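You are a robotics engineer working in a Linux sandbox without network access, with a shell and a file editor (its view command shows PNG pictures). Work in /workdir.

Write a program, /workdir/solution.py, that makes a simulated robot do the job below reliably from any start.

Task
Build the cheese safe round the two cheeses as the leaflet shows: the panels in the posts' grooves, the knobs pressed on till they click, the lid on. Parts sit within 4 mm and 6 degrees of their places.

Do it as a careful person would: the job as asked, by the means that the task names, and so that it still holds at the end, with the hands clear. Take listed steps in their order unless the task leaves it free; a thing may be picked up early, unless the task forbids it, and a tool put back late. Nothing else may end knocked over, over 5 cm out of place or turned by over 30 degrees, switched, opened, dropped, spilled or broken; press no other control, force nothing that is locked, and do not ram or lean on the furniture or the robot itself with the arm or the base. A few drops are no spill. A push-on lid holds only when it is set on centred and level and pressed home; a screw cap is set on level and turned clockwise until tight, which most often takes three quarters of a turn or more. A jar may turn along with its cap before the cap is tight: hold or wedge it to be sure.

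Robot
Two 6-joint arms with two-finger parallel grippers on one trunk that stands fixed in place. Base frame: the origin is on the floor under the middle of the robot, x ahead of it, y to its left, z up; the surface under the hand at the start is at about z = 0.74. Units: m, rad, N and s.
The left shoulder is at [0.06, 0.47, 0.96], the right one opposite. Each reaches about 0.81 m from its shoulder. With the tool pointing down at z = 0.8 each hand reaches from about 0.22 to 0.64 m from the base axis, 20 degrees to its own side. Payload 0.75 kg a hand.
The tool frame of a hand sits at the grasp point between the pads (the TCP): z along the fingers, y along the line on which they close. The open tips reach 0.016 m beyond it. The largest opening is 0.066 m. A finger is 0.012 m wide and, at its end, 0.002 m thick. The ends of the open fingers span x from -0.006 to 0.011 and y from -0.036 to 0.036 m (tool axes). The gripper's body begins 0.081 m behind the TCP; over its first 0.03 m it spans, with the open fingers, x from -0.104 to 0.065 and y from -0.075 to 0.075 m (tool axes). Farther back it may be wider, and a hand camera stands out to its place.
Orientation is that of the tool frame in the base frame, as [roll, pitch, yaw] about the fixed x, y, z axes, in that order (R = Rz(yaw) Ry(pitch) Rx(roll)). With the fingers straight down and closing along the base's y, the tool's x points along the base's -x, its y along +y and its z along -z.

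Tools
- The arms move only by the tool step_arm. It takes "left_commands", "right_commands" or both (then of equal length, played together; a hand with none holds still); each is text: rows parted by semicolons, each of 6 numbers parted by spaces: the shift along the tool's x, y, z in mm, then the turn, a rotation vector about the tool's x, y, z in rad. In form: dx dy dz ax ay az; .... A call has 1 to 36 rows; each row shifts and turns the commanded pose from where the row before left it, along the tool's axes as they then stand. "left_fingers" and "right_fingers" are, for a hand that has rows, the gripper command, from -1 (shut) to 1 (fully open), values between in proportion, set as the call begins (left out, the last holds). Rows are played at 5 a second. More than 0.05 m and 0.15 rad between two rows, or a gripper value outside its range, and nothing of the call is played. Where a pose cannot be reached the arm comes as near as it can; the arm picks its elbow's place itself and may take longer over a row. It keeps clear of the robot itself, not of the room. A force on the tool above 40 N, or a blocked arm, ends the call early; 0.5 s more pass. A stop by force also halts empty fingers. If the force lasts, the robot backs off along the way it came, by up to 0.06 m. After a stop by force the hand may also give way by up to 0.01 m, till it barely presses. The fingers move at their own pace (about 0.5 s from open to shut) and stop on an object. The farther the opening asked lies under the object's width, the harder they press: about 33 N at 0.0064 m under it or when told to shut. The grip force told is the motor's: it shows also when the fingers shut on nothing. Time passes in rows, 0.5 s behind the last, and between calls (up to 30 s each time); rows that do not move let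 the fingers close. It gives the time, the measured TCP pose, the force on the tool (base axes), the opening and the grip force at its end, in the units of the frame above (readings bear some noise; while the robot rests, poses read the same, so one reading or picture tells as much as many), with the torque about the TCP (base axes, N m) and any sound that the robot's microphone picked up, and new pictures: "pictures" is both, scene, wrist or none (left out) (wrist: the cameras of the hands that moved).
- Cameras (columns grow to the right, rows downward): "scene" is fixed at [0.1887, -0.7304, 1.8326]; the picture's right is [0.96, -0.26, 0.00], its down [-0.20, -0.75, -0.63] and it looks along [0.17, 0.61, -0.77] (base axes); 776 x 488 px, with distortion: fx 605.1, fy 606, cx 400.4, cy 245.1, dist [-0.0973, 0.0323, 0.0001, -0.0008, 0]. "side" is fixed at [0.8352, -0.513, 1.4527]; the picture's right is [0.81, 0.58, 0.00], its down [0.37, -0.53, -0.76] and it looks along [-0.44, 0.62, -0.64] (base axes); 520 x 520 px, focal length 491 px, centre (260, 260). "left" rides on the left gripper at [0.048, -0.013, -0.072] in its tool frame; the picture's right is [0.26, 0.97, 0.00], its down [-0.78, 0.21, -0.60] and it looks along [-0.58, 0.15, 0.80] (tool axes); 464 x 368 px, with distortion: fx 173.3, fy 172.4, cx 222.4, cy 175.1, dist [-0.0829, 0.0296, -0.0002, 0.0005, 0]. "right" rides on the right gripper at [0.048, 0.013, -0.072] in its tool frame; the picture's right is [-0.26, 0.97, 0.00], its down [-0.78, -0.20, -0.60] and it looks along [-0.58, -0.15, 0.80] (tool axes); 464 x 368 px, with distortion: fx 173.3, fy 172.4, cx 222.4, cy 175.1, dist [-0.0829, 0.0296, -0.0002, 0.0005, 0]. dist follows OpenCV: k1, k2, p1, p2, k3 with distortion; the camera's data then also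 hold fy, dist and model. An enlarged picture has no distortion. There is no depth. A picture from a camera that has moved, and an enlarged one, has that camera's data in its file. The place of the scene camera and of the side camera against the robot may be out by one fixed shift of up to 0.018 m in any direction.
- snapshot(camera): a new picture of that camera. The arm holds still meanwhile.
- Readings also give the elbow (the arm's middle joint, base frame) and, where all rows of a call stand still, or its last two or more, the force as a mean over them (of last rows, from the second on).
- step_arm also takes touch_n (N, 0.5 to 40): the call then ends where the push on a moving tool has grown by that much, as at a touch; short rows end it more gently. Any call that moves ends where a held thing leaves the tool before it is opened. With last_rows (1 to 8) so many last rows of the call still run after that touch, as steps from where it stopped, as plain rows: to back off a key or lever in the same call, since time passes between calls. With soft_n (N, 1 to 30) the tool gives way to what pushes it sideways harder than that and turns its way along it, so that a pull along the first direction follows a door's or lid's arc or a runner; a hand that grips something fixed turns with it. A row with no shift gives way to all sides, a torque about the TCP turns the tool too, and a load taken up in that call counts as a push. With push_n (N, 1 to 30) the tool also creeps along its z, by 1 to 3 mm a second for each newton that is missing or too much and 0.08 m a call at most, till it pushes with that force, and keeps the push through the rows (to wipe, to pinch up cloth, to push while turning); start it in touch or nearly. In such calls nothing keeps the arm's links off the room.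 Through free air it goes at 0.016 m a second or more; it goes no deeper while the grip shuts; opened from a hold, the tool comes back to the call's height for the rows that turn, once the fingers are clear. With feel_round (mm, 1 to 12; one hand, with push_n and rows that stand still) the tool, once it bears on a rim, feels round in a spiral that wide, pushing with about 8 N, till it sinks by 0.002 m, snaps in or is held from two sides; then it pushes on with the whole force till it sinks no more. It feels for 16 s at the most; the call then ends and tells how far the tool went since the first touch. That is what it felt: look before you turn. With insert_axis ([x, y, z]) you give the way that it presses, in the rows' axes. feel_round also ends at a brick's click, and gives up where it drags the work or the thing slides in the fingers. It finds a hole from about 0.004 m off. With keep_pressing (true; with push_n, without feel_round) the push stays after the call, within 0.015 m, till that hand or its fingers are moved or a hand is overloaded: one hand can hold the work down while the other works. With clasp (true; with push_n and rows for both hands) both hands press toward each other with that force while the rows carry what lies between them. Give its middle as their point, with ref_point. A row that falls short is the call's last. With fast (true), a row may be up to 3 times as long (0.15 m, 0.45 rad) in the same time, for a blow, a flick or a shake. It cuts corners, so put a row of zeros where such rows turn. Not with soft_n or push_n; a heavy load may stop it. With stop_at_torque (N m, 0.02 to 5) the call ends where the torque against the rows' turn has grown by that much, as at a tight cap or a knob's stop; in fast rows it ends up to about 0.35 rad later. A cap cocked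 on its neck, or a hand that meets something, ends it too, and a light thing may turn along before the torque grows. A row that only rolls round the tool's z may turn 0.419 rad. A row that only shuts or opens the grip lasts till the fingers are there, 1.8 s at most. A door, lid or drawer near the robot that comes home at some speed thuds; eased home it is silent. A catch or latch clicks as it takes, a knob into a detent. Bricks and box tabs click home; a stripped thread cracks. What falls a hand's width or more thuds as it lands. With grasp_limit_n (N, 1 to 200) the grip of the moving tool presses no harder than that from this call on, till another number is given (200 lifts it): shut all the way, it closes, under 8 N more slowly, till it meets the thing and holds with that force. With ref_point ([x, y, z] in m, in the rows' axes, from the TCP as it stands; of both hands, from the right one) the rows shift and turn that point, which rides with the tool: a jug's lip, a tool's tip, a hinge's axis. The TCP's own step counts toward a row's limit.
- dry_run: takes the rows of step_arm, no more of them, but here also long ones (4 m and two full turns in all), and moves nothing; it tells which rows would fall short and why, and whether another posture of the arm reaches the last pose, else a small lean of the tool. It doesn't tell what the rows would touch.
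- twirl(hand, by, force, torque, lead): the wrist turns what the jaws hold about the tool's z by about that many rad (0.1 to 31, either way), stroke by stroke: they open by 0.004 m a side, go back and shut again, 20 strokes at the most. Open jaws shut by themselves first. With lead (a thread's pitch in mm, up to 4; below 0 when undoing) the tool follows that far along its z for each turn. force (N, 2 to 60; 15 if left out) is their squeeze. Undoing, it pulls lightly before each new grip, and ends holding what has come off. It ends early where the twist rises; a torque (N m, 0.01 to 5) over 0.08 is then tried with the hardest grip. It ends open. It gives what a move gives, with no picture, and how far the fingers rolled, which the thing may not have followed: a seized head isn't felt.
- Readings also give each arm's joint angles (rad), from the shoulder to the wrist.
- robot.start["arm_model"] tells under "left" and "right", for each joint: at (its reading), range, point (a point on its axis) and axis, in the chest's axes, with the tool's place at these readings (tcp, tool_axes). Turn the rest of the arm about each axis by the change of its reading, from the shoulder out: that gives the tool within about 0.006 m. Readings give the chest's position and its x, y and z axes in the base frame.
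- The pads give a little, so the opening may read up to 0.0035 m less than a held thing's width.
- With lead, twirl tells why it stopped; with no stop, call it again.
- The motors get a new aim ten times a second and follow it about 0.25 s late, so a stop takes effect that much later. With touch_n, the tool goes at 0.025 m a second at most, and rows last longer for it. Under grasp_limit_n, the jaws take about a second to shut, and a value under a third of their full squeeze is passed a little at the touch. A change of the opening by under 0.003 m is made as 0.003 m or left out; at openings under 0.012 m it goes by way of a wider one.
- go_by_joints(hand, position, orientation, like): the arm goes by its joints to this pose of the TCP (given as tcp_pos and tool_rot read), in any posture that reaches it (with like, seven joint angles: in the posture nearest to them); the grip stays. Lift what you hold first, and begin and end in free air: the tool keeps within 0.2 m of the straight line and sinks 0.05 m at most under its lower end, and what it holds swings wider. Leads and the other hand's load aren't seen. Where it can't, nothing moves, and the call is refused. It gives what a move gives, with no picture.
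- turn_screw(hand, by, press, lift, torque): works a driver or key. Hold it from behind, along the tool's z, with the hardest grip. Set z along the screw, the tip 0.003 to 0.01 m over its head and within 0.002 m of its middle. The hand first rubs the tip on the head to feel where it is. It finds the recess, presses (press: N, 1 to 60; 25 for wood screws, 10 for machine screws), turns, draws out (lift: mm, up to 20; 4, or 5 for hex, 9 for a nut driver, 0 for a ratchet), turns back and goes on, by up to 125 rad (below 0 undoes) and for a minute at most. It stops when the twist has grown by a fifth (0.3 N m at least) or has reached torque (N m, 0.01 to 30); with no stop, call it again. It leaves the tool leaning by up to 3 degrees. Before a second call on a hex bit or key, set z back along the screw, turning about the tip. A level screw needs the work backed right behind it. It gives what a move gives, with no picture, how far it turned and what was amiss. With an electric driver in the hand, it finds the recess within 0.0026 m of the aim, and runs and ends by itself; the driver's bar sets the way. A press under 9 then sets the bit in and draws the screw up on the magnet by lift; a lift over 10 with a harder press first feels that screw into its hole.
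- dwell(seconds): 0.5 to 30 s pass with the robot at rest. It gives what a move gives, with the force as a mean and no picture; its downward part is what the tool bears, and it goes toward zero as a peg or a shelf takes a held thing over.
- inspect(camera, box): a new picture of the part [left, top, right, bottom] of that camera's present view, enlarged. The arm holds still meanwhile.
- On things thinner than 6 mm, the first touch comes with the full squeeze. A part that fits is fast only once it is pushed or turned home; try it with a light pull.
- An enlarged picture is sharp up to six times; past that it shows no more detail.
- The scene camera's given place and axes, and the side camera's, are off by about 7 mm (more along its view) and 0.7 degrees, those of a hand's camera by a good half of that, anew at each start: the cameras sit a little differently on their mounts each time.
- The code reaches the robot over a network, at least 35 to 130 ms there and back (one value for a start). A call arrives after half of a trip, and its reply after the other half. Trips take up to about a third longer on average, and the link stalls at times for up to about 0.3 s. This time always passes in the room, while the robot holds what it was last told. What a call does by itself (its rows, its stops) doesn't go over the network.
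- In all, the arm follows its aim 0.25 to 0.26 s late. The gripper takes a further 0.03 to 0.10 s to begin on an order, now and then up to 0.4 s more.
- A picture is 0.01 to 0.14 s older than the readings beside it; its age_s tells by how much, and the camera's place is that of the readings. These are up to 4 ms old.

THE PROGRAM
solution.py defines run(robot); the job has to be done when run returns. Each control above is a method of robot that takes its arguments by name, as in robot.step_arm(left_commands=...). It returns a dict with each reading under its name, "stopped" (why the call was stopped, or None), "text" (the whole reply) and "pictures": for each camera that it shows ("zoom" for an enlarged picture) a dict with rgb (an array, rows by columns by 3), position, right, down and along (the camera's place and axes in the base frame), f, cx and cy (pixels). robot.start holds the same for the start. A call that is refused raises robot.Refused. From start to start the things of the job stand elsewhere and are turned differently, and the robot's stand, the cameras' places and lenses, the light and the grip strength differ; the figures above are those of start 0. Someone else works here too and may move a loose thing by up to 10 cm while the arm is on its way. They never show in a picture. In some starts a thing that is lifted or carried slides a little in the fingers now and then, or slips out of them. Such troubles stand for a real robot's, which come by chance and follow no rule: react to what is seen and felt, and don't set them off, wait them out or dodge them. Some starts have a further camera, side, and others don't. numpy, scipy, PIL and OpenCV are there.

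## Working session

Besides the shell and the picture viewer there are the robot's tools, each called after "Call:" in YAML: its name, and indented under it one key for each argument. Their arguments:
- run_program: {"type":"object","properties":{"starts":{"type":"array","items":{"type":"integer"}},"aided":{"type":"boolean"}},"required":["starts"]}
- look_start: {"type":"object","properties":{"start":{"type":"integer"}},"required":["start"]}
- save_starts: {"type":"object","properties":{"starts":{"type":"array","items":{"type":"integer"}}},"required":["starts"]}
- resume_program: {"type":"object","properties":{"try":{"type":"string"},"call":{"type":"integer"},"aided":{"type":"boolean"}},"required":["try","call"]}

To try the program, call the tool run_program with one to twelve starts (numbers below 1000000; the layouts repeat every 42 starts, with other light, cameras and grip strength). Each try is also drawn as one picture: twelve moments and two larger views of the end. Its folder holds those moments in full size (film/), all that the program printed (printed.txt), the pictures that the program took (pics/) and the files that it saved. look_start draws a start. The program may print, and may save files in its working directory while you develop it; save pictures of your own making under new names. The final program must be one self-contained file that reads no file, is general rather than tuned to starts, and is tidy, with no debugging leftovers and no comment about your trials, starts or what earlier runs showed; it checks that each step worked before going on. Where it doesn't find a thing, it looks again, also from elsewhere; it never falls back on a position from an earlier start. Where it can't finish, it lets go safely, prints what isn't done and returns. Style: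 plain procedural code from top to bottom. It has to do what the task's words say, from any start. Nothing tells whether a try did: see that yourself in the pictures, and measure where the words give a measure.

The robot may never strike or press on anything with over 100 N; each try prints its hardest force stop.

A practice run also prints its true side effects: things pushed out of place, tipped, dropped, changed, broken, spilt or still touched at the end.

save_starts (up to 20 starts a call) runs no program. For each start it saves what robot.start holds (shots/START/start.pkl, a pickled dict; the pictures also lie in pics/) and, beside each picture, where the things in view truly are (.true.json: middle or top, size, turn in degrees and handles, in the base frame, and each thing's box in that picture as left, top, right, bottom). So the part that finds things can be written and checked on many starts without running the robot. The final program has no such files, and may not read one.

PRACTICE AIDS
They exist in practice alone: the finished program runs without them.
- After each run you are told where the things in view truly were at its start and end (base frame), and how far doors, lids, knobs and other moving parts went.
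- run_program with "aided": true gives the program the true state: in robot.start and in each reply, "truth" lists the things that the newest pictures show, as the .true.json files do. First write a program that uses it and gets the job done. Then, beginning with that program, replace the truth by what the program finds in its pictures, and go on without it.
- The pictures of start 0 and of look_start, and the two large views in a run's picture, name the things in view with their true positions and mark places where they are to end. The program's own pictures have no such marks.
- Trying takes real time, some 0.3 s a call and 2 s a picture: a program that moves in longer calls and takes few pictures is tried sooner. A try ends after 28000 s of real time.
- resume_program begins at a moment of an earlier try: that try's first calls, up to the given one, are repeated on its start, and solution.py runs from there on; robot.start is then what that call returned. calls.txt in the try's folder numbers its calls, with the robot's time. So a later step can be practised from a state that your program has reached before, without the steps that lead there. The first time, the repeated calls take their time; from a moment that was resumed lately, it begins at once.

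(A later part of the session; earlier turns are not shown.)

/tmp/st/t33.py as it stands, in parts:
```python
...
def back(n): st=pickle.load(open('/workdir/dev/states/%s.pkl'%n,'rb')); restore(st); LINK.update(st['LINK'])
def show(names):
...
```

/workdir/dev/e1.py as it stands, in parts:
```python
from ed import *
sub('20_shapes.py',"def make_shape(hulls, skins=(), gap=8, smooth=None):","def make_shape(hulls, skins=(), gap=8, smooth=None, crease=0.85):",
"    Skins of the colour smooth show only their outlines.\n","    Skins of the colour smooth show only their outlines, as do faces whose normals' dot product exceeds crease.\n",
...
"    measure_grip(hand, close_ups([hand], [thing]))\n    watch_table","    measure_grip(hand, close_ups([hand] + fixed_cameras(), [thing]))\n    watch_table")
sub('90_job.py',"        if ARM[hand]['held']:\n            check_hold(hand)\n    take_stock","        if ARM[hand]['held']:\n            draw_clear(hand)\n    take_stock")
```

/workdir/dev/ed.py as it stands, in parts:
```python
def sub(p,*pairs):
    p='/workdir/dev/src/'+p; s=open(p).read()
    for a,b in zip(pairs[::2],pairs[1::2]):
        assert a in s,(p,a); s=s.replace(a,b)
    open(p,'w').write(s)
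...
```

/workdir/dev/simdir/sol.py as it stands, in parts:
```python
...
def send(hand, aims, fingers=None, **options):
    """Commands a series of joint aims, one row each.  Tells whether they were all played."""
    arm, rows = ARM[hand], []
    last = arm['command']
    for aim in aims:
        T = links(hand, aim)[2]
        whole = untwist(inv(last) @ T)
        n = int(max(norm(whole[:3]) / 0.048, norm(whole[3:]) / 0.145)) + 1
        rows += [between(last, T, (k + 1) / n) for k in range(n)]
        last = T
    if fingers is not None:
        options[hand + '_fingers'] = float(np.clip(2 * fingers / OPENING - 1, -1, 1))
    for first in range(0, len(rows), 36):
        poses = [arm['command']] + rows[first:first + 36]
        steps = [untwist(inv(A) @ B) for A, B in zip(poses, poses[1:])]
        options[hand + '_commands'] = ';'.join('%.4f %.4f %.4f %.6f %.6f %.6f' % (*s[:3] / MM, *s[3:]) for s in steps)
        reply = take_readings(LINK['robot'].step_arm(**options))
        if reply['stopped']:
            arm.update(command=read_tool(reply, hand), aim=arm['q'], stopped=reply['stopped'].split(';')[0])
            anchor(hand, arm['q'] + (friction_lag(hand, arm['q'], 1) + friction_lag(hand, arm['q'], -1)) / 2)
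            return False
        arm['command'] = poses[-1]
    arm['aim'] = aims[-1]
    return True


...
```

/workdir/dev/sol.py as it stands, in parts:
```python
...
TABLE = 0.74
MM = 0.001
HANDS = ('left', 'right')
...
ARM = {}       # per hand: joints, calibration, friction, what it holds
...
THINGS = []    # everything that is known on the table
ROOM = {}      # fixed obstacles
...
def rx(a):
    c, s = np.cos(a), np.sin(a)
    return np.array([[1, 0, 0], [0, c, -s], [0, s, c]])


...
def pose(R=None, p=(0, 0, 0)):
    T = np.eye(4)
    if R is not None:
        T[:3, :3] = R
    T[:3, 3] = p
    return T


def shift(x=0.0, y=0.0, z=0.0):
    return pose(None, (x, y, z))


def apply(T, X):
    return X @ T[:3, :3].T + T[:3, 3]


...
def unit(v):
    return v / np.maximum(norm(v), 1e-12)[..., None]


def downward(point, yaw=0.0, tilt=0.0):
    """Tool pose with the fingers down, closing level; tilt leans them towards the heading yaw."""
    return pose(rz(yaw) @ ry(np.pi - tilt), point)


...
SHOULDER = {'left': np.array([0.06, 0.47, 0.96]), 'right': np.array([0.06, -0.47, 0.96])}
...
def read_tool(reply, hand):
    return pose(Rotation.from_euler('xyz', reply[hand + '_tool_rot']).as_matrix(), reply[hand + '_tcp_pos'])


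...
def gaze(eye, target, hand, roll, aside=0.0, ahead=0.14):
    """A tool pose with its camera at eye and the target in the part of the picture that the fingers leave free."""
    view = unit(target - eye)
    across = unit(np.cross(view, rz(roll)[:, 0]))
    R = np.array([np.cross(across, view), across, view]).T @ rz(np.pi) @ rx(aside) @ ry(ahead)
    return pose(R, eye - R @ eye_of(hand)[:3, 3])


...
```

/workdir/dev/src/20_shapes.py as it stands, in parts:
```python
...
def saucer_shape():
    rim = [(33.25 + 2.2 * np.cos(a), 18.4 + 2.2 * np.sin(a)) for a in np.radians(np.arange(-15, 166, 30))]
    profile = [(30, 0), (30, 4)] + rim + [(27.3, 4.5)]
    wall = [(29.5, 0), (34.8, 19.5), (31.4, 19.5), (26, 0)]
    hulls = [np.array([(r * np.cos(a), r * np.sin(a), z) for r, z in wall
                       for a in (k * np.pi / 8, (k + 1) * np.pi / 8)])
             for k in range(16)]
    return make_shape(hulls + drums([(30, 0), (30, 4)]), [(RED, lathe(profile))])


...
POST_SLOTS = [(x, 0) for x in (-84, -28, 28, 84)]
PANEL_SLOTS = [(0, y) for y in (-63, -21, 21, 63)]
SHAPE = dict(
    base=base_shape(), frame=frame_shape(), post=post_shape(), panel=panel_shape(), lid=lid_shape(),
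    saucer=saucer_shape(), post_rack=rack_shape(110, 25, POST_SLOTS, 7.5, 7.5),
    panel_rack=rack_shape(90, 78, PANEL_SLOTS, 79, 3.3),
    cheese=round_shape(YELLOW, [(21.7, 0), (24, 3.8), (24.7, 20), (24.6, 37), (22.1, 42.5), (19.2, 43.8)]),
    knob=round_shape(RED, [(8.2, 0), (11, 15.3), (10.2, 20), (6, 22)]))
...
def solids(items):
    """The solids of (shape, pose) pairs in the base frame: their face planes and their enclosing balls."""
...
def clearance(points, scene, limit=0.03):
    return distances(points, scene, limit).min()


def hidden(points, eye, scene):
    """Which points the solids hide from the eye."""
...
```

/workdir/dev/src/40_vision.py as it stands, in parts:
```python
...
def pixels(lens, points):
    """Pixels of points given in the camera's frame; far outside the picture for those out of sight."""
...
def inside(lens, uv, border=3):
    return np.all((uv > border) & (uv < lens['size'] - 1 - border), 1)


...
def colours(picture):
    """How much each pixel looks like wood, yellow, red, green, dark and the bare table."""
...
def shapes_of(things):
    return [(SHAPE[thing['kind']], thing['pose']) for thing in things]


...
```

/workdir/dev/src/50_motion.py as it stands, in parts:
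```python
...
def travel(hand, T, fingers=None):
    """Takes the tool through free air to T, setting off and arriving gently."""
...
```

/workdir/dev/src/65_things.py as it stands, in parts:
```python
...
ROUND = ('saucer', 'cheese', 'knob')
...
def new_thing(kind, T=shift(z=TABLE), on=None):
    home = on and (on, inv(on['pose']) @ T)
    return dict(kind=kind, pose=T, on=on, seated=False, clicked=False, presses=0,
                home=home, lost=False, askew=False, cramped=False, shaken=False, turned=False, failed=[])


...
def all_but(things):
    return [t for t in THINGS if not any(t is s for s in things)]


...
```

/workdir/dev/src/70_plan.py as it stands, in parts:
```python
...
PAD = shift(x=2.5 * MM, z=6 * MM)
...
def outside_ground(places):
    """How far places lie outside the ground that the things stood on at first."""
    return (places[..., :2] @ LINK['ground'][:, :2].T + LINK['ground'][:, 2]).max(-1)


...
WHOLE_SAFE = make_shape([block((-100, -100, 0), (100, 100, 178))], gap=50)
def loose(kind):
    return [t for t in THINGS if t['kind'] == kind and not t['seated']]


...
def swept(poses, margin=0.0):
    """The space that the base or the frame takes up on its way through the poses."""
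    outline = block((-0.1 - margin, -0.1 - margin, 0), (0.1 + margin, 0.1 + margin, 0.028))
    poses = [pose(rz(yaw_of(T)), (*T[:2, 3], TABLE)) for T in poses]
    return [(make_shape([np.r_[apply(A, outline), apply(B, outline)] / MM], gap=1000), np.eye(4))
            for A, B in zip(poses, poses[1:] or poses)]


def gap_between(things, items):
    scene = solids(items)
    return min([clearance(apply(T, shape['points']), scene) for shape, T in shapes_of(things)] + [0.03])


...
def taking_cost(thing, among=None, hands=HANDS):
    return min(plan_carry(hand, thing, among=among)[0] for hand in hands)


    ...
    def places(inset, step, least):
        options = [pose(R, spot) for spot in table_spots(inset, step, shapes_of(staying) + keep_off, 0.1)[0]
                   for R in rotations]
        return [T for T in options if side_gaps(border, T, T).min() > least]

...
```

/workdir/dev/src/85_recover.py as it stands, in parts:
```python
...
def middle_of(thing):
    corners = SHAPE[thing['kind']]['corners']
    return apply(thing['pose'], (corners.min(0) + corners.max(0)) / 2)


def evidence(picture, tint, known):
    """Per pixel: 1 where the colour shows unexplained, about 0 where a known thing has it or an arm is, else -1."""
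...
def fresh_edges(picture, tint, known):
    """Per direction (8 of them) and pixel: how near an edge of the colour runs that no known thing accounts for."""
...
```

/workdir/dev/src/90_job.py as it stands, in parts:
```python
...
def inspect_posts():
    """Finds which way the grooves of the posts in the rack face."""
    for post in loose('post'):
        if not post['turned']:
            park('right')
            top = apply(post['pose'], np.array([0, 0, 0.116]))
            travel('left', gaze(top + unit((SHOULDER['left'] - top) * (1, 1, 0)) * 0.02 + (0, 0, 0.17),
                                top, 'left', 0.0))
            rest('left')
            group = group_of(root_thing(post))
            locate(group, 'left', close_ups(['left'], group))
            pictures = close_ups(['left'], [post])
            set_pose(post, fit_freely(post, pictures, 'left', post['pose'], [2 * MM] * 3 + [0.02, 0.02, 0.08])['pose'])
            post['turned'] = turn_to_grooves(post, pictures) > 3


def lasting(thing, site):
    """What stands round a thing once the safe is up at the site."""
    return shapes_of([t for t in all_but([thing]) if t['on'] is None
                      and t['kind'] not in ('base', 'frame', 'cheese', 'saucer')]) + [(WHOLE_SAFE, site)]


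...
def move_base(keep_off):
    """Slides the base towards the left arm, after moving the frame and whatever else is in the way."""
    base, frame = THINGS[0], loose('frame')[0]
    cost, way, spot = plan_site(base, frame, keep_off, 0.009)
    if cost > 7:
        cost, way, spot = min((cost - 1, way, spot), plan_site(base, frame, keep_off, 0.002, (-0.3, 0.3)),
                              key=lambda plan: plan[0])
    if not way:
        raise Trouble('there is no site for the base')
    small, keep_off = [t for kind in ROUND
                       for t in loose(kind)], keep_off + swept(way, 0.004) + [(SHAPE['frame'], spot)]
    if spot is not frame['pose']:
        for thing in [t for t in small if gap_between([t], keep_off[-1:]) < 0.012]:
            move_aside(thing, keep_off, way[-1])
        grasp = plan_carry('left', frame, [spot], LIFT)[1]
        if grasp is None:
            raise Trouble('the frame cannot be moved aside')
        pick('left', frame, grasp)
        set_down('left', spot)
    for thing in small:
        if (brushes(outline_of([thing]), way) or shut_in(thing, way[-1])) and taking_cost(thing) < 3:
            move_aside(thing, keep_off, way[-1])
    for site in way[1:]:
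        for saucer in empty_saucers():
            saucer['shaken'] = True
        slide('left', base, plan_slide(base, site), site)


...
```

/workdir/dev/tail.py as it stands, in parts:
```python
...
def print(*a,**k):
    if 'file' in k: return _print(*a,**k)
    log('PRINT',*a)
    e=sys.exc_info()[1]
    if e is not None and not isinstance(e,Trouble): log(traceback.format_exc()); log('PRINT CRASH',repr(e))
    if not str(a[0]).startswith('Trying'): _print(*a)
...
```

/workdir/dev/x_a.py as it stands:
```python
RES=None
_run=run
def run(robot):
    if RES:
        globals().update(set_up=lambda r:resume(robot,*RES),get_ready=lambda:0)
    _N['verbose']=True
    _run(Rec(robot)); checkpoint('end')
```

```bash
cd /workdir/dev/src && show(){ grep -n -F -B$3 -A$4 -- "$2" $1 | cut -d- -f2- | sed 's/^[0-9]*://' ; echo ...; }; 
grep -n "^def colours" -A26 40_vision.py | sed 's/^[0-9]*[-:]//'; echo ...
for p in "40_vision.py|g = (uv[:, None] + normal|3|4" "50_motion.py|ARM[hand].update(command=read_tool(reply, hand) if|4|3" "65_things.py|if not inside(view['lens'], pixels(view|3|4" "65_things.py|              [panel_rack]|3|3" "85_recover.py|strength = np.interp(np.abs(doubled)|4|12" "85_recover.py|np.concatenate([hidden(part|4|4" "85_recover.py|p = grid[random.choice|7|4" "87_right.py|shift(z=-10 * MM) @ inv(PAD),|3|4" "87_right.py|meetings = [pose(R, random|2|4" "70_plan.py|spots = [(15 * max|1|4" "70_plan.py|if cost < best[0] and clearance(apply(T, np.r_[skin|4|5"; do IFS='|' read f s b a <<< "$p"; grep -F -B$b -A$a -- "$s" $f; echo ...; done
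```

```text
def colours(picture):
    """How much each pixel looks like wood, yellow, red, green, dark and the bare table."""
    if 'colours' not in picture:
        rgb = (cv2.GaussianBlur(picture['rgb'].astype(np.float32), (0, 0), 0.7) + 2) / CAMERA[picture['name']]['white']
        r, g, b = np.moveaxis(rgb, 2, 0)
        hue = np.degrees(np.arctan2(0.866 * (g - b), r - (g + b) / 2))
        hue = np.where(hue < -90, hue + 360, hue)
        value = rgb.max(2)
        strength = 1 - rgb.min(2) / value
        band = lambda *edges, turn=0: np.interp(hue + turn, edges, (0, 1, 1, 0))
        glare = np.interp(picture['rgb'][..., 0], (232, 252),
                          (0, 1))    # where red is cut off, hues pale and turn yellow
        vivid = np.interp(strength + 0.06 * glare, (0.25, 0.42), (0, 1)) * np.interp(value, (0.08, 0.16), (0, 1))
        green = np.interp(strength, (0.14, 0.28),
                          (0, 1)) * np.interp(value, (0.05, 0.1), (0, 1)) * band(80, 110, 185, 205)
        pale = (1 - vivid) * (1 - green)
        bright, turn = np.interp(value, (0.36, 0.56), (0, 1)), np.interp(value, (0.15, 0.4), (5, 0)) - 11 * glare
        layers = [vivid * band(12, 21, 45, 54, turn=turn), vivid * band(26, 34, 65, 75, turn=turn),
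                  vivid * band(-25, -12, 17, 25, turn=-6 * glare), green, pale * (1 - bright), pale * bright]
        picture['colours'] = np.dstack(layers).astype(np.float32)
    return picture['colours']


def lit(picture):
    """Where the picture has light enough to show edges."""
    if 'lit' not in picture:
        value = (cv2.blur(picture['rgb'], (4, 4)) / CAMERA[picture['name']]['white']).max(2)
...
    offsets = np.arange(-n, n + 1) * step
    profile = 0
    for aside in (-3 * step, 0, 3 * step):
        g = (uv[:, None] + normal[:, None] * offsets[:, None]
             + aside * normal[:, None, ::-1] * (1, -1)).astype(np.float32)
        profile = profile + cv2.remap(blurred(picture, level), g[..., 0], g[..., 1], cv2.INTER_LINEAR,
                                      borderMode=cv2.BORDER_REPLICATE) / 3
    slope = norm(profile[:, 2:] - profile[:, :-2])
...
        reply = take_readings(LINK['robot'].go_by_joints(
            hand=hand, position=T[:3, 3].tolist(), orientation=angles.tolist(), like=np.insert(q, 2, 0).tolist()))
    except LINK['robot'].Refused:
        return
    ARM[hand].update(command=read_tool(reply, hand) if reply['stopped'] else T, aim=ARM[hand]['q']
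                     if reply['stopped'] else q)


...
    """The views that show the point largest, well inside the picture and not behind the robot."""
    def size(view):
        seen = apply(inv(view['pose']), point[None])
        if not inside(view['lens'], pixels(view['lens'], seen),
                      15)[0] or hidden(point[None], view['pose'][:3, 3], solids(view['robot']))[0]:
            return 0
        return view['lens']['f'][0] / norm(seen[0])
    return sorted(views, key=size)[-count:]
...
    THINGS[:] = [new_thing('base', base)]
    post_rack, panel_rack = new_thing('post_rack'), new_thing('panel_rack')
    wanted = [[new_thing('frame')], [new_thing('lid')],
              [panel_rack]
              + [new_thing('panel', shift(y=y * MM, z=TABLE + 5 * MM), panel_rack) for _, y in PANEL_SLOTS],
              [post_rack] + [new_thing('post', shift(x=x * MM, z=TABLE + 22 * MM), post_rack) for x, _ in POST_SLOTS]]
    wanted += [[new_thing(kind)] for kind in ['saucer'] * 2 + ['cheese'] * 2 + ['knob'] * 4]
...
    across, down = (cv2.Sobel(blurred(picture, 0), -1, *order) for order in ((1, 0), (0, 1)))
    doubled = ((across + 1j * down) ** 2).sum(2)
    reach = 2 * MM * picture['lens']['f'][0] / (picture['pose'][2, 3] - TABLE) + 0.5
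    disc = cv2.getStructuringElement(cv2.MORPH_ELLIPSE, (2 * int(reach + 0.5) + 1,) * 2)
    strength = np.interp(np.abs(doubled) ** 0.5, (1.5, 3.5),
                         (0, 1)) * cv2.dilate(colours(picture)[..., tint], np.ones((5, 5), np.uint8))
    strength *= np.kron(free_of_robot(picture), np.ones((8, 8)))[:doubled.shape[0], :doubled.shape[1]]
    _, uv, normal, _ = edge_samples(shapes_of(known), picture, [], 20000)
    layers = []
    for turn in np.exp(-2j * np.pi * np.arange(8) / 8):
        u, v = uv[((normal @ (1, 1j)) ** 2 * turn).real > 0.6].round().astype(int).T
        old = np.zeros(doubled.shape, np.uint8)
        old[v, u] = 1
        edge = strength * np.interp(np.abs(np.angle(doubled * turn)), (0.4, 0.7),
                                    (1, 0)) * (cv2.dilate(old, disc, iterations=2) == 0)
        layers.append(cv2.GaussianBlur(cv2.dilate(edge.astype(np.float32), disc), (0, 0), reach))
    return np.array(layers)
...
    known, (cells, step) = all_but([thing]), lattice(low, high, 4e4)
    scene, flat, size, tint = solids(shapes_of(known)), cells.reshape(-1, 3), cells.shape[:3], TINT[thing['kind']]
    taken = (distances(flat, scene) < -2 * MM).reshape(size)
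    maps = [(view, evidence(view, tint, known), fresh_edges(view, tint, known) * (thing['kind'] not in ROUND),
             np.concatenate([hidden(part, view['pose'][:3, 3], scene)
                             for part in np.array_split(flat, 20)]).reshape(size))
            for view in views]

    def support(points, ways=None):
...
    edges = shape['edges'][shape['tint'] == TINT[thing['kind']]]
    length = norm(edges[:, 1] - edges[:, 0])
    edges = edges[random.choice(len(edges), 70, p=length / length.sum())]
    middle = middle_of(new_thing(thing['kind'], np.eye(4)))
    skin = edges[:, 0] + random.random((70, 1)) * (edges[:, 1] - edges[:, 0])
    skin = skin - MM * unit(edges[:, 2] + edges[:, 3]) - middle
    R, ways = Rotation.random(1500, random).as_matrix(), unit(edges[:, 1] - edges[:, 0])
    p = grid[random.choice(len(grid), len(R),
                           p=weight / weight.sum())] - np.einsum('nij,nj->ni', R, random.choice(skin, len(R)))
    score, radius = np.full(len(R), -np.inf), norm(skin).max()
    for spread in radius * np.geomspace(0.45, 0.015, 140):
        trial_R = Rotation.from_rotvec(random.normal(0, spread / radius, p.shape)).as_matrix() @ R
...

def fallen_grasps(thing):
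    if upturned(thing):
        return [(turn @ pose(rx(np.pi), (0, 0, 5 * MM)) @ downward((0, 0, 0), 0, tilt) @ shift(z=-10 * MM) @ inv(PAD),
                 0)
                for turn in turns(12) for tilt in (0, 0.35, 0.7, -0.35)]
    return border_grasps() if thing['kind'] == 'panel' else grasps_of(thing['kind'])

...
    places = upright_places(OTHER[giver], thing) + free_seats(thing['kind']) * (thing['kind'] == 'panel')
    random = np.random.default_rng(0)
    meetings = [pose(R, random.uniform((0.33, -0.15, 0.98),
                                       (0.45, 0.15, 1.08))) @ shift(*-middle_of(new_thing(thing['kind'], np.eye(4))))
                for R in Rotation.random(1200, random).as_matrix()]
    return plan_handover(giver, thing, places, grasps, np.array(meetings))

...

    spots = [(15 * max(0, outside_ground(T[:2, 3]) + 0.05) + distance(T)
              + chores(lambda t: gap_between([t], [(SHAPE['frame'], T)]) < 0.012), T)
             for T in places(-0.03, 0.02, gap + 0.009) if distance(T) < 0.66]
    spots = sorted(spots + [(0, frame['pose'])], key=lambda entry: entry[0])
    sites = [(site_cost(T), T) for T in places(0.03, 0.015, gap + 0.007)
...
        for T in meetings[wrists_apart & pointing_down & (gap > 0.012)]:
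            cost = a + b + 40 * (0.03 - gap) + stances[giver](T @ first)
            if cost < best[0]:
                cost += stances[taker](T @ second)
            if cost < best[0] and clearance(apply(T, np.r_[skin, apply(first, points), apply(second, points)]),
                                            scene) > 0.025:
                best = cost, first, second, T
    return best


...
```

```bash
cd /workdir/dev && cat > /tmp/e.py <<'EOF'
import sys; sys.path.insert(0,'/workdir/dev')
from ed import *
sub('40_vision.py',
"""        glare = np.interp(picture['rgb'][..., 0], (232, 252),
                          (0, 1))    # where red is cut off, hues pale and turn yellow
""","""        # Where red is cut off, hues pale and turn yellow.
        glare = np.interp(picture['rgb'][..., 0], (232, 252), (0, 1))
""",
"""        green = np.interp(strength, (0.14, 0.28),
                          (0, 1)) * np.interp(value, (0.05, 0.1), (0, 1)) * band(80, 110, 185, 205)
""","""        green = (np.interp(strength, (0.14, 0.28), (0, 1)) * np.interp(value, (0.05, 0.1), (0, 1))
                 * band(80, 110, 185, 205))
""")
sub('50_motion.py',
"""    ARM[hand].update(command=read_tool(reply, hand) if reply['stopped'] else T, aim=ARM[hand]['q']
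                     if reply['stopped'] else q)
""","""    if reply['stopped']:
        T, q = read_tool(reply, hand), ARM[hand]['q']
    ARM[hand].update(command=T, aim=q)
""")
sub('65_things.py',
"""        if not inside(view['lens'], pixels(view['lens'], seen),
                      15)[0] or hidden(point[None], view['pose'][:3, 3], solids(view['robot']))[0]:
""","""        framed = inside(view['lens'], pixels(view['lens'], seen), 15)[0]
        if not framed or hidden(point[None], view['pose'][:3, 3], solids(view['robot']))[0]:
""",
"""    wanted = [[new_thing('frame')], [new_thing('lid')],
              [panel_rack]
              + [new_thing('panel', shift(y=y * MM, z=TABLE + 5 * MM), panel_rack) for _, y in PANEL_SLOTS],
              [post_rack] + [new_thing('post', shift(x=x * MM, z=TABLE + 22 * MM), post_rack) for x, _ in POST_SLOTS]]
""","""    panels = [new_thing('panel', shift(y=y * MM, z=TABLE + 5 * MM), panel_rack) for _, y in PANEL_SLOTS]
    posts = [new_thing('post', shift(x=x * MM, z=TABLE + 22 * MM), post_rack) for x, _ in POST_SLOTS]
    wanted = [[new_thing('frame')], [new_thing('lid')], [panel_rack] + panels, [post_rack] + posts]
""")
sub('85_recover.py',
"""    strength = np.interp(np.abs(doubled) ** 0.5, (1.5, 3.5),
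                         (0, 1)) * cv2.dilate(colours(picture)[..., tint], np.ones((5, 5), np.uint8))
""","""    strength = np.interp(np.abs(doubled) ** 0.5, (1.5, 3.5), (0, 1))
    strength *= cv2.dilate(colours(picture)[..., tint], np.ones((5, 5), np.uint8))
""",
"""        edge = strength * np.interp(np.abs(np.angle(doubled * turn)), (0.4, 0.7),
                                    (1, 0)) * (cv2.dilate(old, disc, iterations=2) == 0)
""","""        edge = strength * np.interp(np.abs(np.angle(doubled * turn)), (0.4, 0.7), (1, 0))
        edge *= cv2.dilate(old, disc, iterations=2) == 0
""",
"""    maps = [(view, evidence(view, tint, known), fresh_edges(view, tint, known) * (thing['kind'] not in ROUND),
             np.concatenate([hidden(part, view['pose'][:3, 3], scene)
                             for part in np.array_split(flat, 20)]).reshape(size))
            for view in views]
""","""    unseen_from = lambda eye: np.concatenate([hidden(part, eye, scene) for part in np.array_split(flat, 20)])
    maps = [(view, evidence(view, tint, known), fresh_edges(view, tint, known) * (thing['kind'] not in ROUND),
             unseen_from(view['pose'][:3, 3]).reshape(size)) for view in views]
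""",
"""    p = grid[random.choice(len(grid), len(R),
                           p=weight / weight.sum())] - np.einsum('nij,nj->ni', R, random.choice(skin, len(R)))
""","""    p = grid[random.choice(len(grid), len(R), p=weight / weight.sum())]
    p = p - np.einsum('nij,nj->ni', R, random.choice(skin, len(R)))
""")
sub('87_right.py',
"""        return [(turn @ pose(rx(np.pi), (0, 0, 5 * MM)) @ downward((0, 0, 0), 0, tilt) @ shift(z=-10 * MM) @ inv(PAD),
                 0)
""","""        foot = pose(rx(np.pi), (0, 0, 5 * MM))
        return [(turn @ foot @ downward((0, 0, 0), 0, tilt) @ shift(z=-10 * MM) @ inv(PAD), 0)
""",
"""    random = np.random.default_rng(0)
    meetings = [pose(R, random.uniform((0.33, -0.15, 0.98),
                                       (0.45, 0.15, 1.08))) @ shift(*-middle_of(new_thing(thing['kind'], np.eye(4))))
""","""    random, centred = np.random.default_rng(0), shift(*-middle_of(new_thing(thing['kind'], np.eye(4))))
    meetings = [pose(R, random.uniform((0.33, -0.15, 0.98), (0.45, 0.15, 1.08))) @ centred
""")
sub('70_plan.py',
"""    spots = [(15 * max(0, outside_ground(T[:2, 3]) + 0.05) + distance(T)
              + chores(lambda t: gap_between([t], [(SHAPE['frame'], T)]) < 0.012), T)
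             for T in places(-0.03, 0.02, gap + 0.009) if distance(T) < 0.66]
""","""    def spot_cost(T):
        covered = lambda t: gap_between([t], [(SHAPE['frame'], T)]) < 0.012
        return 15 * max(0, outside_ground(T[:2, 3]) + 0.05) + distance(T) + chores(covered)

    spots = [(spot_cost(T), T) for T in places(-0.03, 0.02, gap + 0.009) if distance(T) < 0.66]
""",
"""        for T in meetings[wrists_apart & pointing_down & (gap > 0.012)]:
""","""        together = np.r_[skin, apply(first, points), apply(second, points)]
        for T in meetings[wrists_apart & pointing_down & (gap > 0.012)]:
""",
"""clearance(apply(T, np.r_[skin, apply(first, points), apply(second, points)]),
                                            scene) > 0.025:""","""clearance(apply(T, together), scene) > 0.025:""")
sub('90_job.py',
"""            travel('left', gaze(top + unit((SHOULDER['left'] - top) * (1, 1, 0)) * 0.02 + (0, 0, 0.17),
                                top, 'left', 0.0))
""","""            eye = top + unit((SHOULDER['left'] - top) * (1, 1, 0)) * 0.02 + (0, 0, 0.17)
            travel('left', gaze(eye, top, 'left', 0.0))
""",
"""    return shapes_of([t for t in all_but([thing]) if t['on'] is None
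                      and t['kind'] not in ('base', 'frame', 'cheese', 'saucer')]) + [(WHOLE_SAFE, site)]
""","""    built_in = ('base', 'frame', 'cheese', 'saucer')
    staying = [t for t in all_but([thing]) if t['on'] is None and t['kind'] not in built_in]
    return shapes_of(staying) + [(WHOLE_SAFE, site)]
""",
"""    small, keep_off = [t for kind in ROUND
                       for t in loose(kind)], keep_off + swept(way, 0.004) + [(SHAPE['frame'], spot)]
""","""    small = [t for kind in ROUND for t in loose(kind)]
    keep_off = keep_off + swept(way, 0.004) + [(SHAPE['frame'], spot)]
""")
sub('20_shapes.py',
"""    hulls = [np.array([(r * np.cos(a), r * np.sin(a), z) for r, z in wall
                       for a in (k * np.pi / 8, (k + 1) * np.pi / 8)])
             for k in range(16)]
""","""    sectors = [(k * np.pi / 8, (k + 1) * np.pi / 8) for k in range(16)]
    hulls = [np.array([(r * np.cos(a), r * np.sin(a), z) for r, z in wall for a in sector]) for sector in sectors]
""")
EOF
python /tmp/e.py && cd /workdir && python dev/build.py final && python dev/lint.py; grep -n "def plan_site" -A48 dev/src/70_plan.py | sed 's/^[0-9]*[-:]//'; cat dev/t33.py
```

```text
2856 lines
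imports ok
unused ['run'] twice []
2857 [(120, 0), (125, 0), (130, 0), (135, 0), (140, 0)]
def plan_site(base, frame, keep_off, gap, odd_turns=()):
    """How the base slides, gap clear of what stays, to where the left arm reaches it best.

    Where no site is within reach at one go, the base goes as far left as it can, to make room for the frame.
    Gives the cost, the poses that the base passes and the frame's spot meanwhile.
    """
    small = [t for t in THINGS if t['on'] is None and t['kind'] in ROUND]
    movable = [t for t in small if plan_carry('left', t)[0] < 3]
    boxed_in = [t for t in small if taking_cost(t) > 3]
    staying = [t for t in all_but(movable + [base, frame]) if t['on'] is None]
    rack, start, border = next(t for t in THINGS if t['kind'] == 'post_rack'), base['pose'], outline_of(staying)
    to_rack = (yaw_of(inv(start) @ rack['pose']) + np.pi / 4) % (np.pi / 2) - np.pi / 4
    rotations = [rz(yaw_of(start) + turn) for turn in (0, to_rack, *odd_turns)]
    distance = lambda T: norm(T[:2, 3] - SHOULDER['left'][:2])
    chores = lambda blocks: sum(1.0 if t['kind'] == 'saucer' else 0.4 for t in movable if blocks(t))

    def places(inset, step, least):
        options = [pose(R, spot) for spot in table_spots(inset, step, shapes_of(staying) + keep_off, 0.1)[0]
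                   for R in rotations]
        return [T for T in options if side_gaps(border, T, T).min() > least]

    def site_cost(T):
        cost = reach_cost(T) if distance(T) < 0.58 else 6
        if cost < 6:
            return cost + 2 * norm(T[:2, 3] - start[:2, 3])
        return 14 - 20 * min(T[1, 3] - LINK['middle'], 0.24) + 3 * distance(T)

    def spot_cost(T):
        covered = lambda t: gap_between([t], [(SHAPE['frame'], T)]) < 0.012
        return 15 * max(0, outside_ground(T[:2, 3]) + 0.05) + distance(T) + chores(covered)

    spots = [(spot_cost(T), T) for T in places(-0.03, 0.02, gap + 0.009) if distance(T) < 0.66]
    spots = sorted(spots + [(0, frame['pose'])], key=lambda entry: entry[0])
    sites = [(site_cost(T), T) for T in places(0.03, 0.015, gap + 0.007)
             if T[1, 3] > LINK['middle'] + 0.14 and distance(T) < 0.64]
    stops = [T for T in places(0.03, 0.007, gap) if not brushes(border, [start, T], gap)]
    best = np.inf, [], frame['pose']
    for cost, site in sorted(sites, key=lambda entry: entry[0]):
        if cost > best[0]:
            break
        length = lambda T: norm(T[:2, 3] - start[:2, 3]) + norm(T[:2, 3] - site[:2, 3])
        ways = [[start, site]] + [[start, stop, site] for stop in sorted(stops, key=length)[:600]]
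        way = next((way for way in ways if not brushes(border, way[-2:], gap, start)), None)
        if way:
            cost += 0.3 * len(way) + chores(lambda t: brushes(outline_of([t]), way))
            for thing in boxed_in:
                among = shapes_of(all_but([thing, frame] + group_of(base))) + [(SHAPE['base'], site)]
                cost += min(8, max(0, taking_cost(thing, among) - 1.5))
            taken = swept(way)
from t32 import *
P=lambda X:np.c_[(0.75-X[:,1])*530,(0.8-X[:,0])*530].astype(np.int32)
def save(n): pickle.dump(copy.deepcopy(dict(ARM=ARM,CAMERA=CAMERA,THINGS=THINGS,ROOM=ROOM,LINK=LINK)),open('/workdir/dev/states/%s.pkl'%n,'wb'))
def back(n): st=pickle.load(open('/workdir/dev/states/%s.pkl'%n,'rb')); restore(st); LINK.update(st['LINK'])
def show(names):
    ims=[]
    for n in names:
        back(n); im=draw(n); ims.append(im)
        for p in P(table_spots(0.0,0.01,[],-1)[0]): im[p[1],p[0]]=(150,150,150)
        for h,c in (('left',(255,150,150)),('right',(255,150,255))):
            for r in (0.52,0.66): cv2.circle(im,(int((0.75-SHOULDER[h][1])*530),int((0.8-SHOULDER[h][0])*530)),int(r*530),c,1)
    while len(ims)%3: ims.append(ims[-1]*0)
    cv2.imwrite('/workdir/dev/m1.png',np.vstack([np.hstack(ims[i:i+3]) for i in range(0,len(ims),3)]))
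if __name__=='__main__':
  for s in [a for a in sys.argv[1:] if a!='r']:
    if '_' in s: ck(s.split(':')[0],int(s.split(':')[1]) if ':' in s else None)
    else: setup(int(s))
    OUT.clear(); t0=time.time()
    for h in HANDS: ARM[h].update(held=None,grip=None,width=0.066)
    try:
        for k in SEATS:
            job(k)
    except Trouble as e: OUT.append('FAIL %s'%e); save('f'+s.split(':')[0])
    print(s,' '.join(OUT).replace('(0.0)','').replace('(0.1)',''),'%.0fs'%(time.time()-t0),flush=True)
```

```bash
cd /workdir/dev && cat > t80.py <<'EOF'
from t33 import *
show(['g71'])
back('g71')
for t in THINGS: print(t['kind'],t['pose'][:3,3].round(3),t['seated'],t.get('cramped'))
k=loose('knob')[0]
print([ (h,taking_cost(k,hands=[h]), taking_cost(k,[],hands=[h])) for h in HANDS])
print(ROOM['leaflet'][1].round(3))
EOF
python t80.py; sed -n 1,175p src/70_plan.py
```

```text
base [0.5  0.35 0.74] False False
frame [0.5  0.35 0.88] True False
lid [ 0.61 -0.04  0.74] False False
panel_rack [ 0.39 -0.06  0.74] False False
panel [0.58 0.35 0.77] True False
panel [0.41 0.35 0.77] True False
panel [0.5  0.27 0.77] True False
panel [0.5  0.43 0.77] True False
post_rack [0.36 0.41 0.74] False False
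post [0.58 0.44 0.77] True False
post [0.41 0.43 0.77] True False
post [0.59 0.27 0.77] True False
post [0.42 0.26 0.77] True False
saucer [0.53 0.32 0.75] True False
saucer [0.47 0.38 0.75] True False
cheese [0.53 0.32 0.76] True False
cheese [0.47 0.38 0.76] True False
knob [0.66 0.24 0.74] False True
knob [0.42 0.26 0.9 ] True False
knob [0.41 0.43 0.9 ] True False
knob [0.59 0.27 0.9 ] True False
[('left', inf, np.float64(0.5225816859735571)), ('right', inf, inf)]
[[ 0.95  0.    0.3   0.7 ]
 [ 0.    1.    0.    0.17]
 [-0.3   0.    0.95  0.74]
 [ 0.    0.    0.    1.  ]]
# ---------------------------------------------------------------- planning grasps
# Per kind, in mm: where the pads take it, how many like ways round it can be taken, its width there, the opening
# to come with, how far above its seat it starts to enter it, how high it is brought, and the points that enter.

PAD = shift(x=2.5 * MM, z=6 * MM)
BACK, LIFT = 0.05, 0.034
TILTS = [(a, 0) for a in (0, 15, -15, 30, -30, 42, -42, 52)] + [(a, 0.2) for a in (8, 22, 36, 47, 60)]
HANDLING = dict(
    base=dict(at=(0, 88.2, 23), ways=4, width=23, opening=40, entry=0, rise=3),
    saucer=dict(at=(0, 33.2, 19.5), ways=18, width=3.6, opening=15, entry=4, rise=34, ends=circle(30, 0, n=4)),
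    cheese=dict(at=(0, 0, 31), ways=18, width=47.5, opening=66, entry=0, rise=38, ends=circle(22, 0, n=4)),
    post=dict(at=(0, 0, 100), ways=4, width=25.5, opening=40, entry=17, rise=34, ends=square(10, -17)),
    panel=dict(at=(0, 0, 106), ways=2, width=6, opening=22, entry=116, rise=152, ends=square(78, 0, half_y=3)),
    frame=dict(at=(0, 85, 12.5), ways=4, width=29.5, opening=46, entry=23, rise=40, ends=square(85, 0)),
    knob=dict(at=(0, 0, 16.5), ways=18, width=21, opening=38, entry=11, rise=30, ends=circle(8, 0, n=4)),
    lid=dict(at=(0, 0, 29), ways=16, width=24, opening=42, entry=8, rise=42, ends=square(68, 0)))
SYMMETRY = dict(base=1, saucer=18, cheese=18, post=1, panel=2, frame=4, knob=18, lid=4)


def upturned(thing):
    """Whether it is a saucer that lies upside down; that is taken across its foot."""
    return thing['kind'] == 'saucer' and thing['askew'] and thing['pose'][2, 2] < -0.8


def size_of(thing, key):
    sizes = {**HANDLING[thing['kind']], **(dict(width=59.5, opening=66) if upturned(thing) else {})}
    if thing['cramped']:
        sizes['opening'] = min(sizes['opening'], sizes['width'] + 8)
    return sizes[key] * MM


def cheapest(options):
    """The option whose plan (its first item) costs least."""
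    return min(options, key=lambda option: option[0][0])


def turns(n):
    return [pose(rz(2 * np.pi * k / n)) for k in range(n)]


@functools.cache
def grasps_of(kind):
    """Tool poses in a thing's own frame for taking it, each with its cost: the plain and upright ones are cheapest."""
    how, grasps = HANDLING[kind], []
    at = pose(rx(-0.29 if kind == 'saucer' else 0), np.array(how['at']) * MM)
    ways = [(turn, 0) for turn in turns(how['ways'])]
    if how['ways'] > 4:
        ways += [(turn @ pose(rz(np.pi / how['ways'])), 0.3) for turn, _ in ways]
    if kind in ('panel', 'base'):
        ways += [(turn @ shift(x=x), 0.3) for turn, _ in ways for x in (-0.025, 0.025)]
    for (degrees, odd), (turn, extra) in itertools.product(TILTS, ways):
        tilt = np.radians(degrees)
        grasps += [(turn @ at @ downward((0, 0, 0), yaw, tilt) @ inv(PAD),
                    1.6 * tilt ** 2 + 0.15 * (tilt < 0) + odd + extra)
                   for yaw in ((0, np.pi) if how['at'][1] else (0,))]
    if kind in ('knob', 'cheese', 'post'):
        grasps += [(shift(z=1.5 * MM) @ grasp @ shift(z=-6 * MM), cost + 0.8)
                   for grasp, cost in grasps if grasp[2, 2] > -0.8]
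    return clear_of_thing(kind, grasps)


def clear_of_thing(kind, grasps):
    """Those of the grasps in which the open hand does not touch the thing, the cheapest first."""
    points, own = hand_points(HANDLING[kind]['opening'] * MM), solids([(SHAPE[kind], np.eye(4))])
    return sorted((pair for pair in grasps if clearance(apply(pair[0], points), own) > 1.5 * MM),
                  key=lambda pair: pair[1])


def strain(q):
    """How unwelcome a posture is: stretched out, near a joint's end or with the forearm rolled far."""
    over = np.array([0.8 - q[2], 0.55 - q[4], abs(q[3]) - 1.0, abs(q[5]) - 2.3, q[2] - 2.35, q[1] - 0.9])
    beyond = max(0, (q - JOINT_HIGH).max(), (JOINT_LOW - q).max())
    return float(np.maximum(over, 0) @ (2.5, 2, 0.4, 0.7, 1, 1) + 0.03 * abs(q[5]) + 14 * beyond ** 0.5)


def stance_of(hand, thing, rise, among=None, eased=False):
    """A function that tells what it costs to take or leave the thing with the tool at a pose (infinite: no way).

    The tool also has to get BACK from there with open fingers, and rise with the thing.  It has to keep clear of
    the (shape, pose) pairs among: all other things if left out, nothing at all if empty.  If eased, the joints may
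    go up to their ends and the hand may come closer to things.
    """
    points, eased = hand_points(size_of(thing, 'opening')), eased or thing['cramped']
    margin = np.interp(-points[:, 2], (-0.012, 0.01, 0.06), (0.001, 0.003, 0.005)) * (0.25 if eased else 1)
    among = shapes_of(all_but(group_of(thing))) if among is None else among
    scene, known = solids(among + list(ROOM.values())), {}

    def cost(T):
        if T[2, 2] > 0.3 or (points @ T[2, :3]).min() + T[2, 3] < TABLE:
            return np.inf
        key = tuple(np.round(T[:3].ravel(), 4))
        if key not in known:
            poses = [T, T @ shift(z=-BACK), shift(z=rise) @ T]
            postures = [joints_for(hand, P, 0.065 if eased else 0.05) for P in poses]
            room = 0 if any(q is None for q in postures) else 4
            for P in poses if among else []:
                if room >= 1:
                    room = min(room, (distances(apply(P, points), scene) / margin).min())
            if among and room >= 1:
                room = min(room, clearance(apply(links(hand, postures[0])[1], FOREARM['points']), scene) / 0.006)
            tightness = np.interp(room, (1, 1.7, 4), (1.4, 0.7, 0))
            known[key] = np.inf if room < 1 else max(map(strain, postures)) + tightness
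        return known[key]
    return cost


def like_poses(thing, seats):
    return [seat @ turn for seat in seats for turn in turns(SYMMETRY[thing['kind']])]


def best_grasp(thing, taking, start, leaving=None, seats=(), grasps=None):
    """The cheapest way to take the thing at the pose start and leave it in one of the seats: its cost and grasp."""
    goals, best = like_poses(thing, seats), (np.inf, None)
    for grasp, cost in grasps or grasps_of(thing['kind']):
        cost += 0.6 * sum(np.abs(grasp - failed).max() < 0.4 for failed in thing['failed'])
        if cost < best[0]:
            cost += taking(start @ grasp)
        if cost < best[0] and goals:
            cost += min(leaving(goal @ grasp) for goal in goals)
        if cost < best[0]:
            best = cost, grasp
    return best


def plan_carry(hand, thing, seats=(), rise=None, among=None):
    leaving = stance_of(hand, thing, rise or size_of(thing, 'rise'), among)
    return best_grasp(thing, stance_of(hand, thing, LIFT, among), resting_pose(thing), leaving, seats)


def outside_ground(places):
    """How far places lie outside the ground that the things stood on at first."""
    return (places[..., :2] @ LINK['ground'][:, :2].T + LINK['ground'][:, 2]).max(-1)


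def table_spots(inset, step, among, gap):
    """Places at least inset within that ground and gap from the shapes among, and their distances from these."""
    spots = np.array([(x, y, TABLE) for x in np.arange(0.26, 0.74, step) for y in np.arange(-0.4, 0.8, step)])
    spots = spots[outside_ground(spots) < -inset]
    room = distances(spots + (0, 0, 6 * MM), solids(among), gap + 0.06)
    return spots[room > gap], room[room > gap]


def plan_set_down(hand, thing, seats=(), among=None, keep_off=(), later=None):
    """A free spot to which a hand takes the thing, so that the left hand can take it on from there to a seat.

    By then the shapes later stand round it.  Gives the cost, the first hand's grasp and the spot.
    """
    among = shapes_of(all_but([thing])) if among is None else among
    first = stance_of(hand, thing, LIFT, among)
    second, last = (stance_of('left', thing, rise, later or among) for rise in (LIFT, size_of(thing, 'rise')))
    half = np.abs(SHAPE[thing['kind']]['corners'][:, :2]).max()
    spots, room = table_spots(0.6 * half - 0.018, 0.012, among + list(keep_off), half + 0.01)
    stretch = sum(np.maximum(0, np.abs(norm((spots - SHOULDER[h])[:, :2]) - 0.38) - 0.1) ** 2 for h in {hand, 'left'})
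    edge = np.maximum(0, outside_ground(spots) + half + 0.01)
    liking = 10 * stretch + 8 * np.maximum(0, half + 0.05 - room) + 15 * edge + 0.2 * norm(spots - thing['pose'][:3, 3])
    best, tried = (np.inf, None, None), []
    for k in np.argsort(liking) if best_grasp(thing, first, resting_pose(thing))[1] is not None else []:
        if len(tried) >= (300 if best[0] > 3.5 else 15):
            break
        if stretch[k] < 0.085 and all(norm(spots[k] - other) > 0.016 for other in tried):
            tried.append(spots[k])
            T = pose(rz(0), spots[k])
            cost, grasp = best_grasp(thing, first, resting_pose(thing), first, [T])
            cost += 15 * edge[k] + 8 * max(0, half + 0.03 - room[k])
            if cost < best[0]:
                cost += best_grasp(thing, second, T, last, seats)[0]
            if cost < best[0]:
                best = cost, grasp, T
    return best


def plan_handover(giver, thing, seats, firsts, meetings):
    """How one hand, with one of the first grasps, passes a thing to the other, which sets it into a seat.

    Gives the cost, both grasps and that of the thing's poses for the meeting which suits best.
```

```bash
cd /workdir && cp -r dev/src dev/bak/src_039 && python dev/build.py x_a.py
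```

```text
2970 lines
imports ok
```

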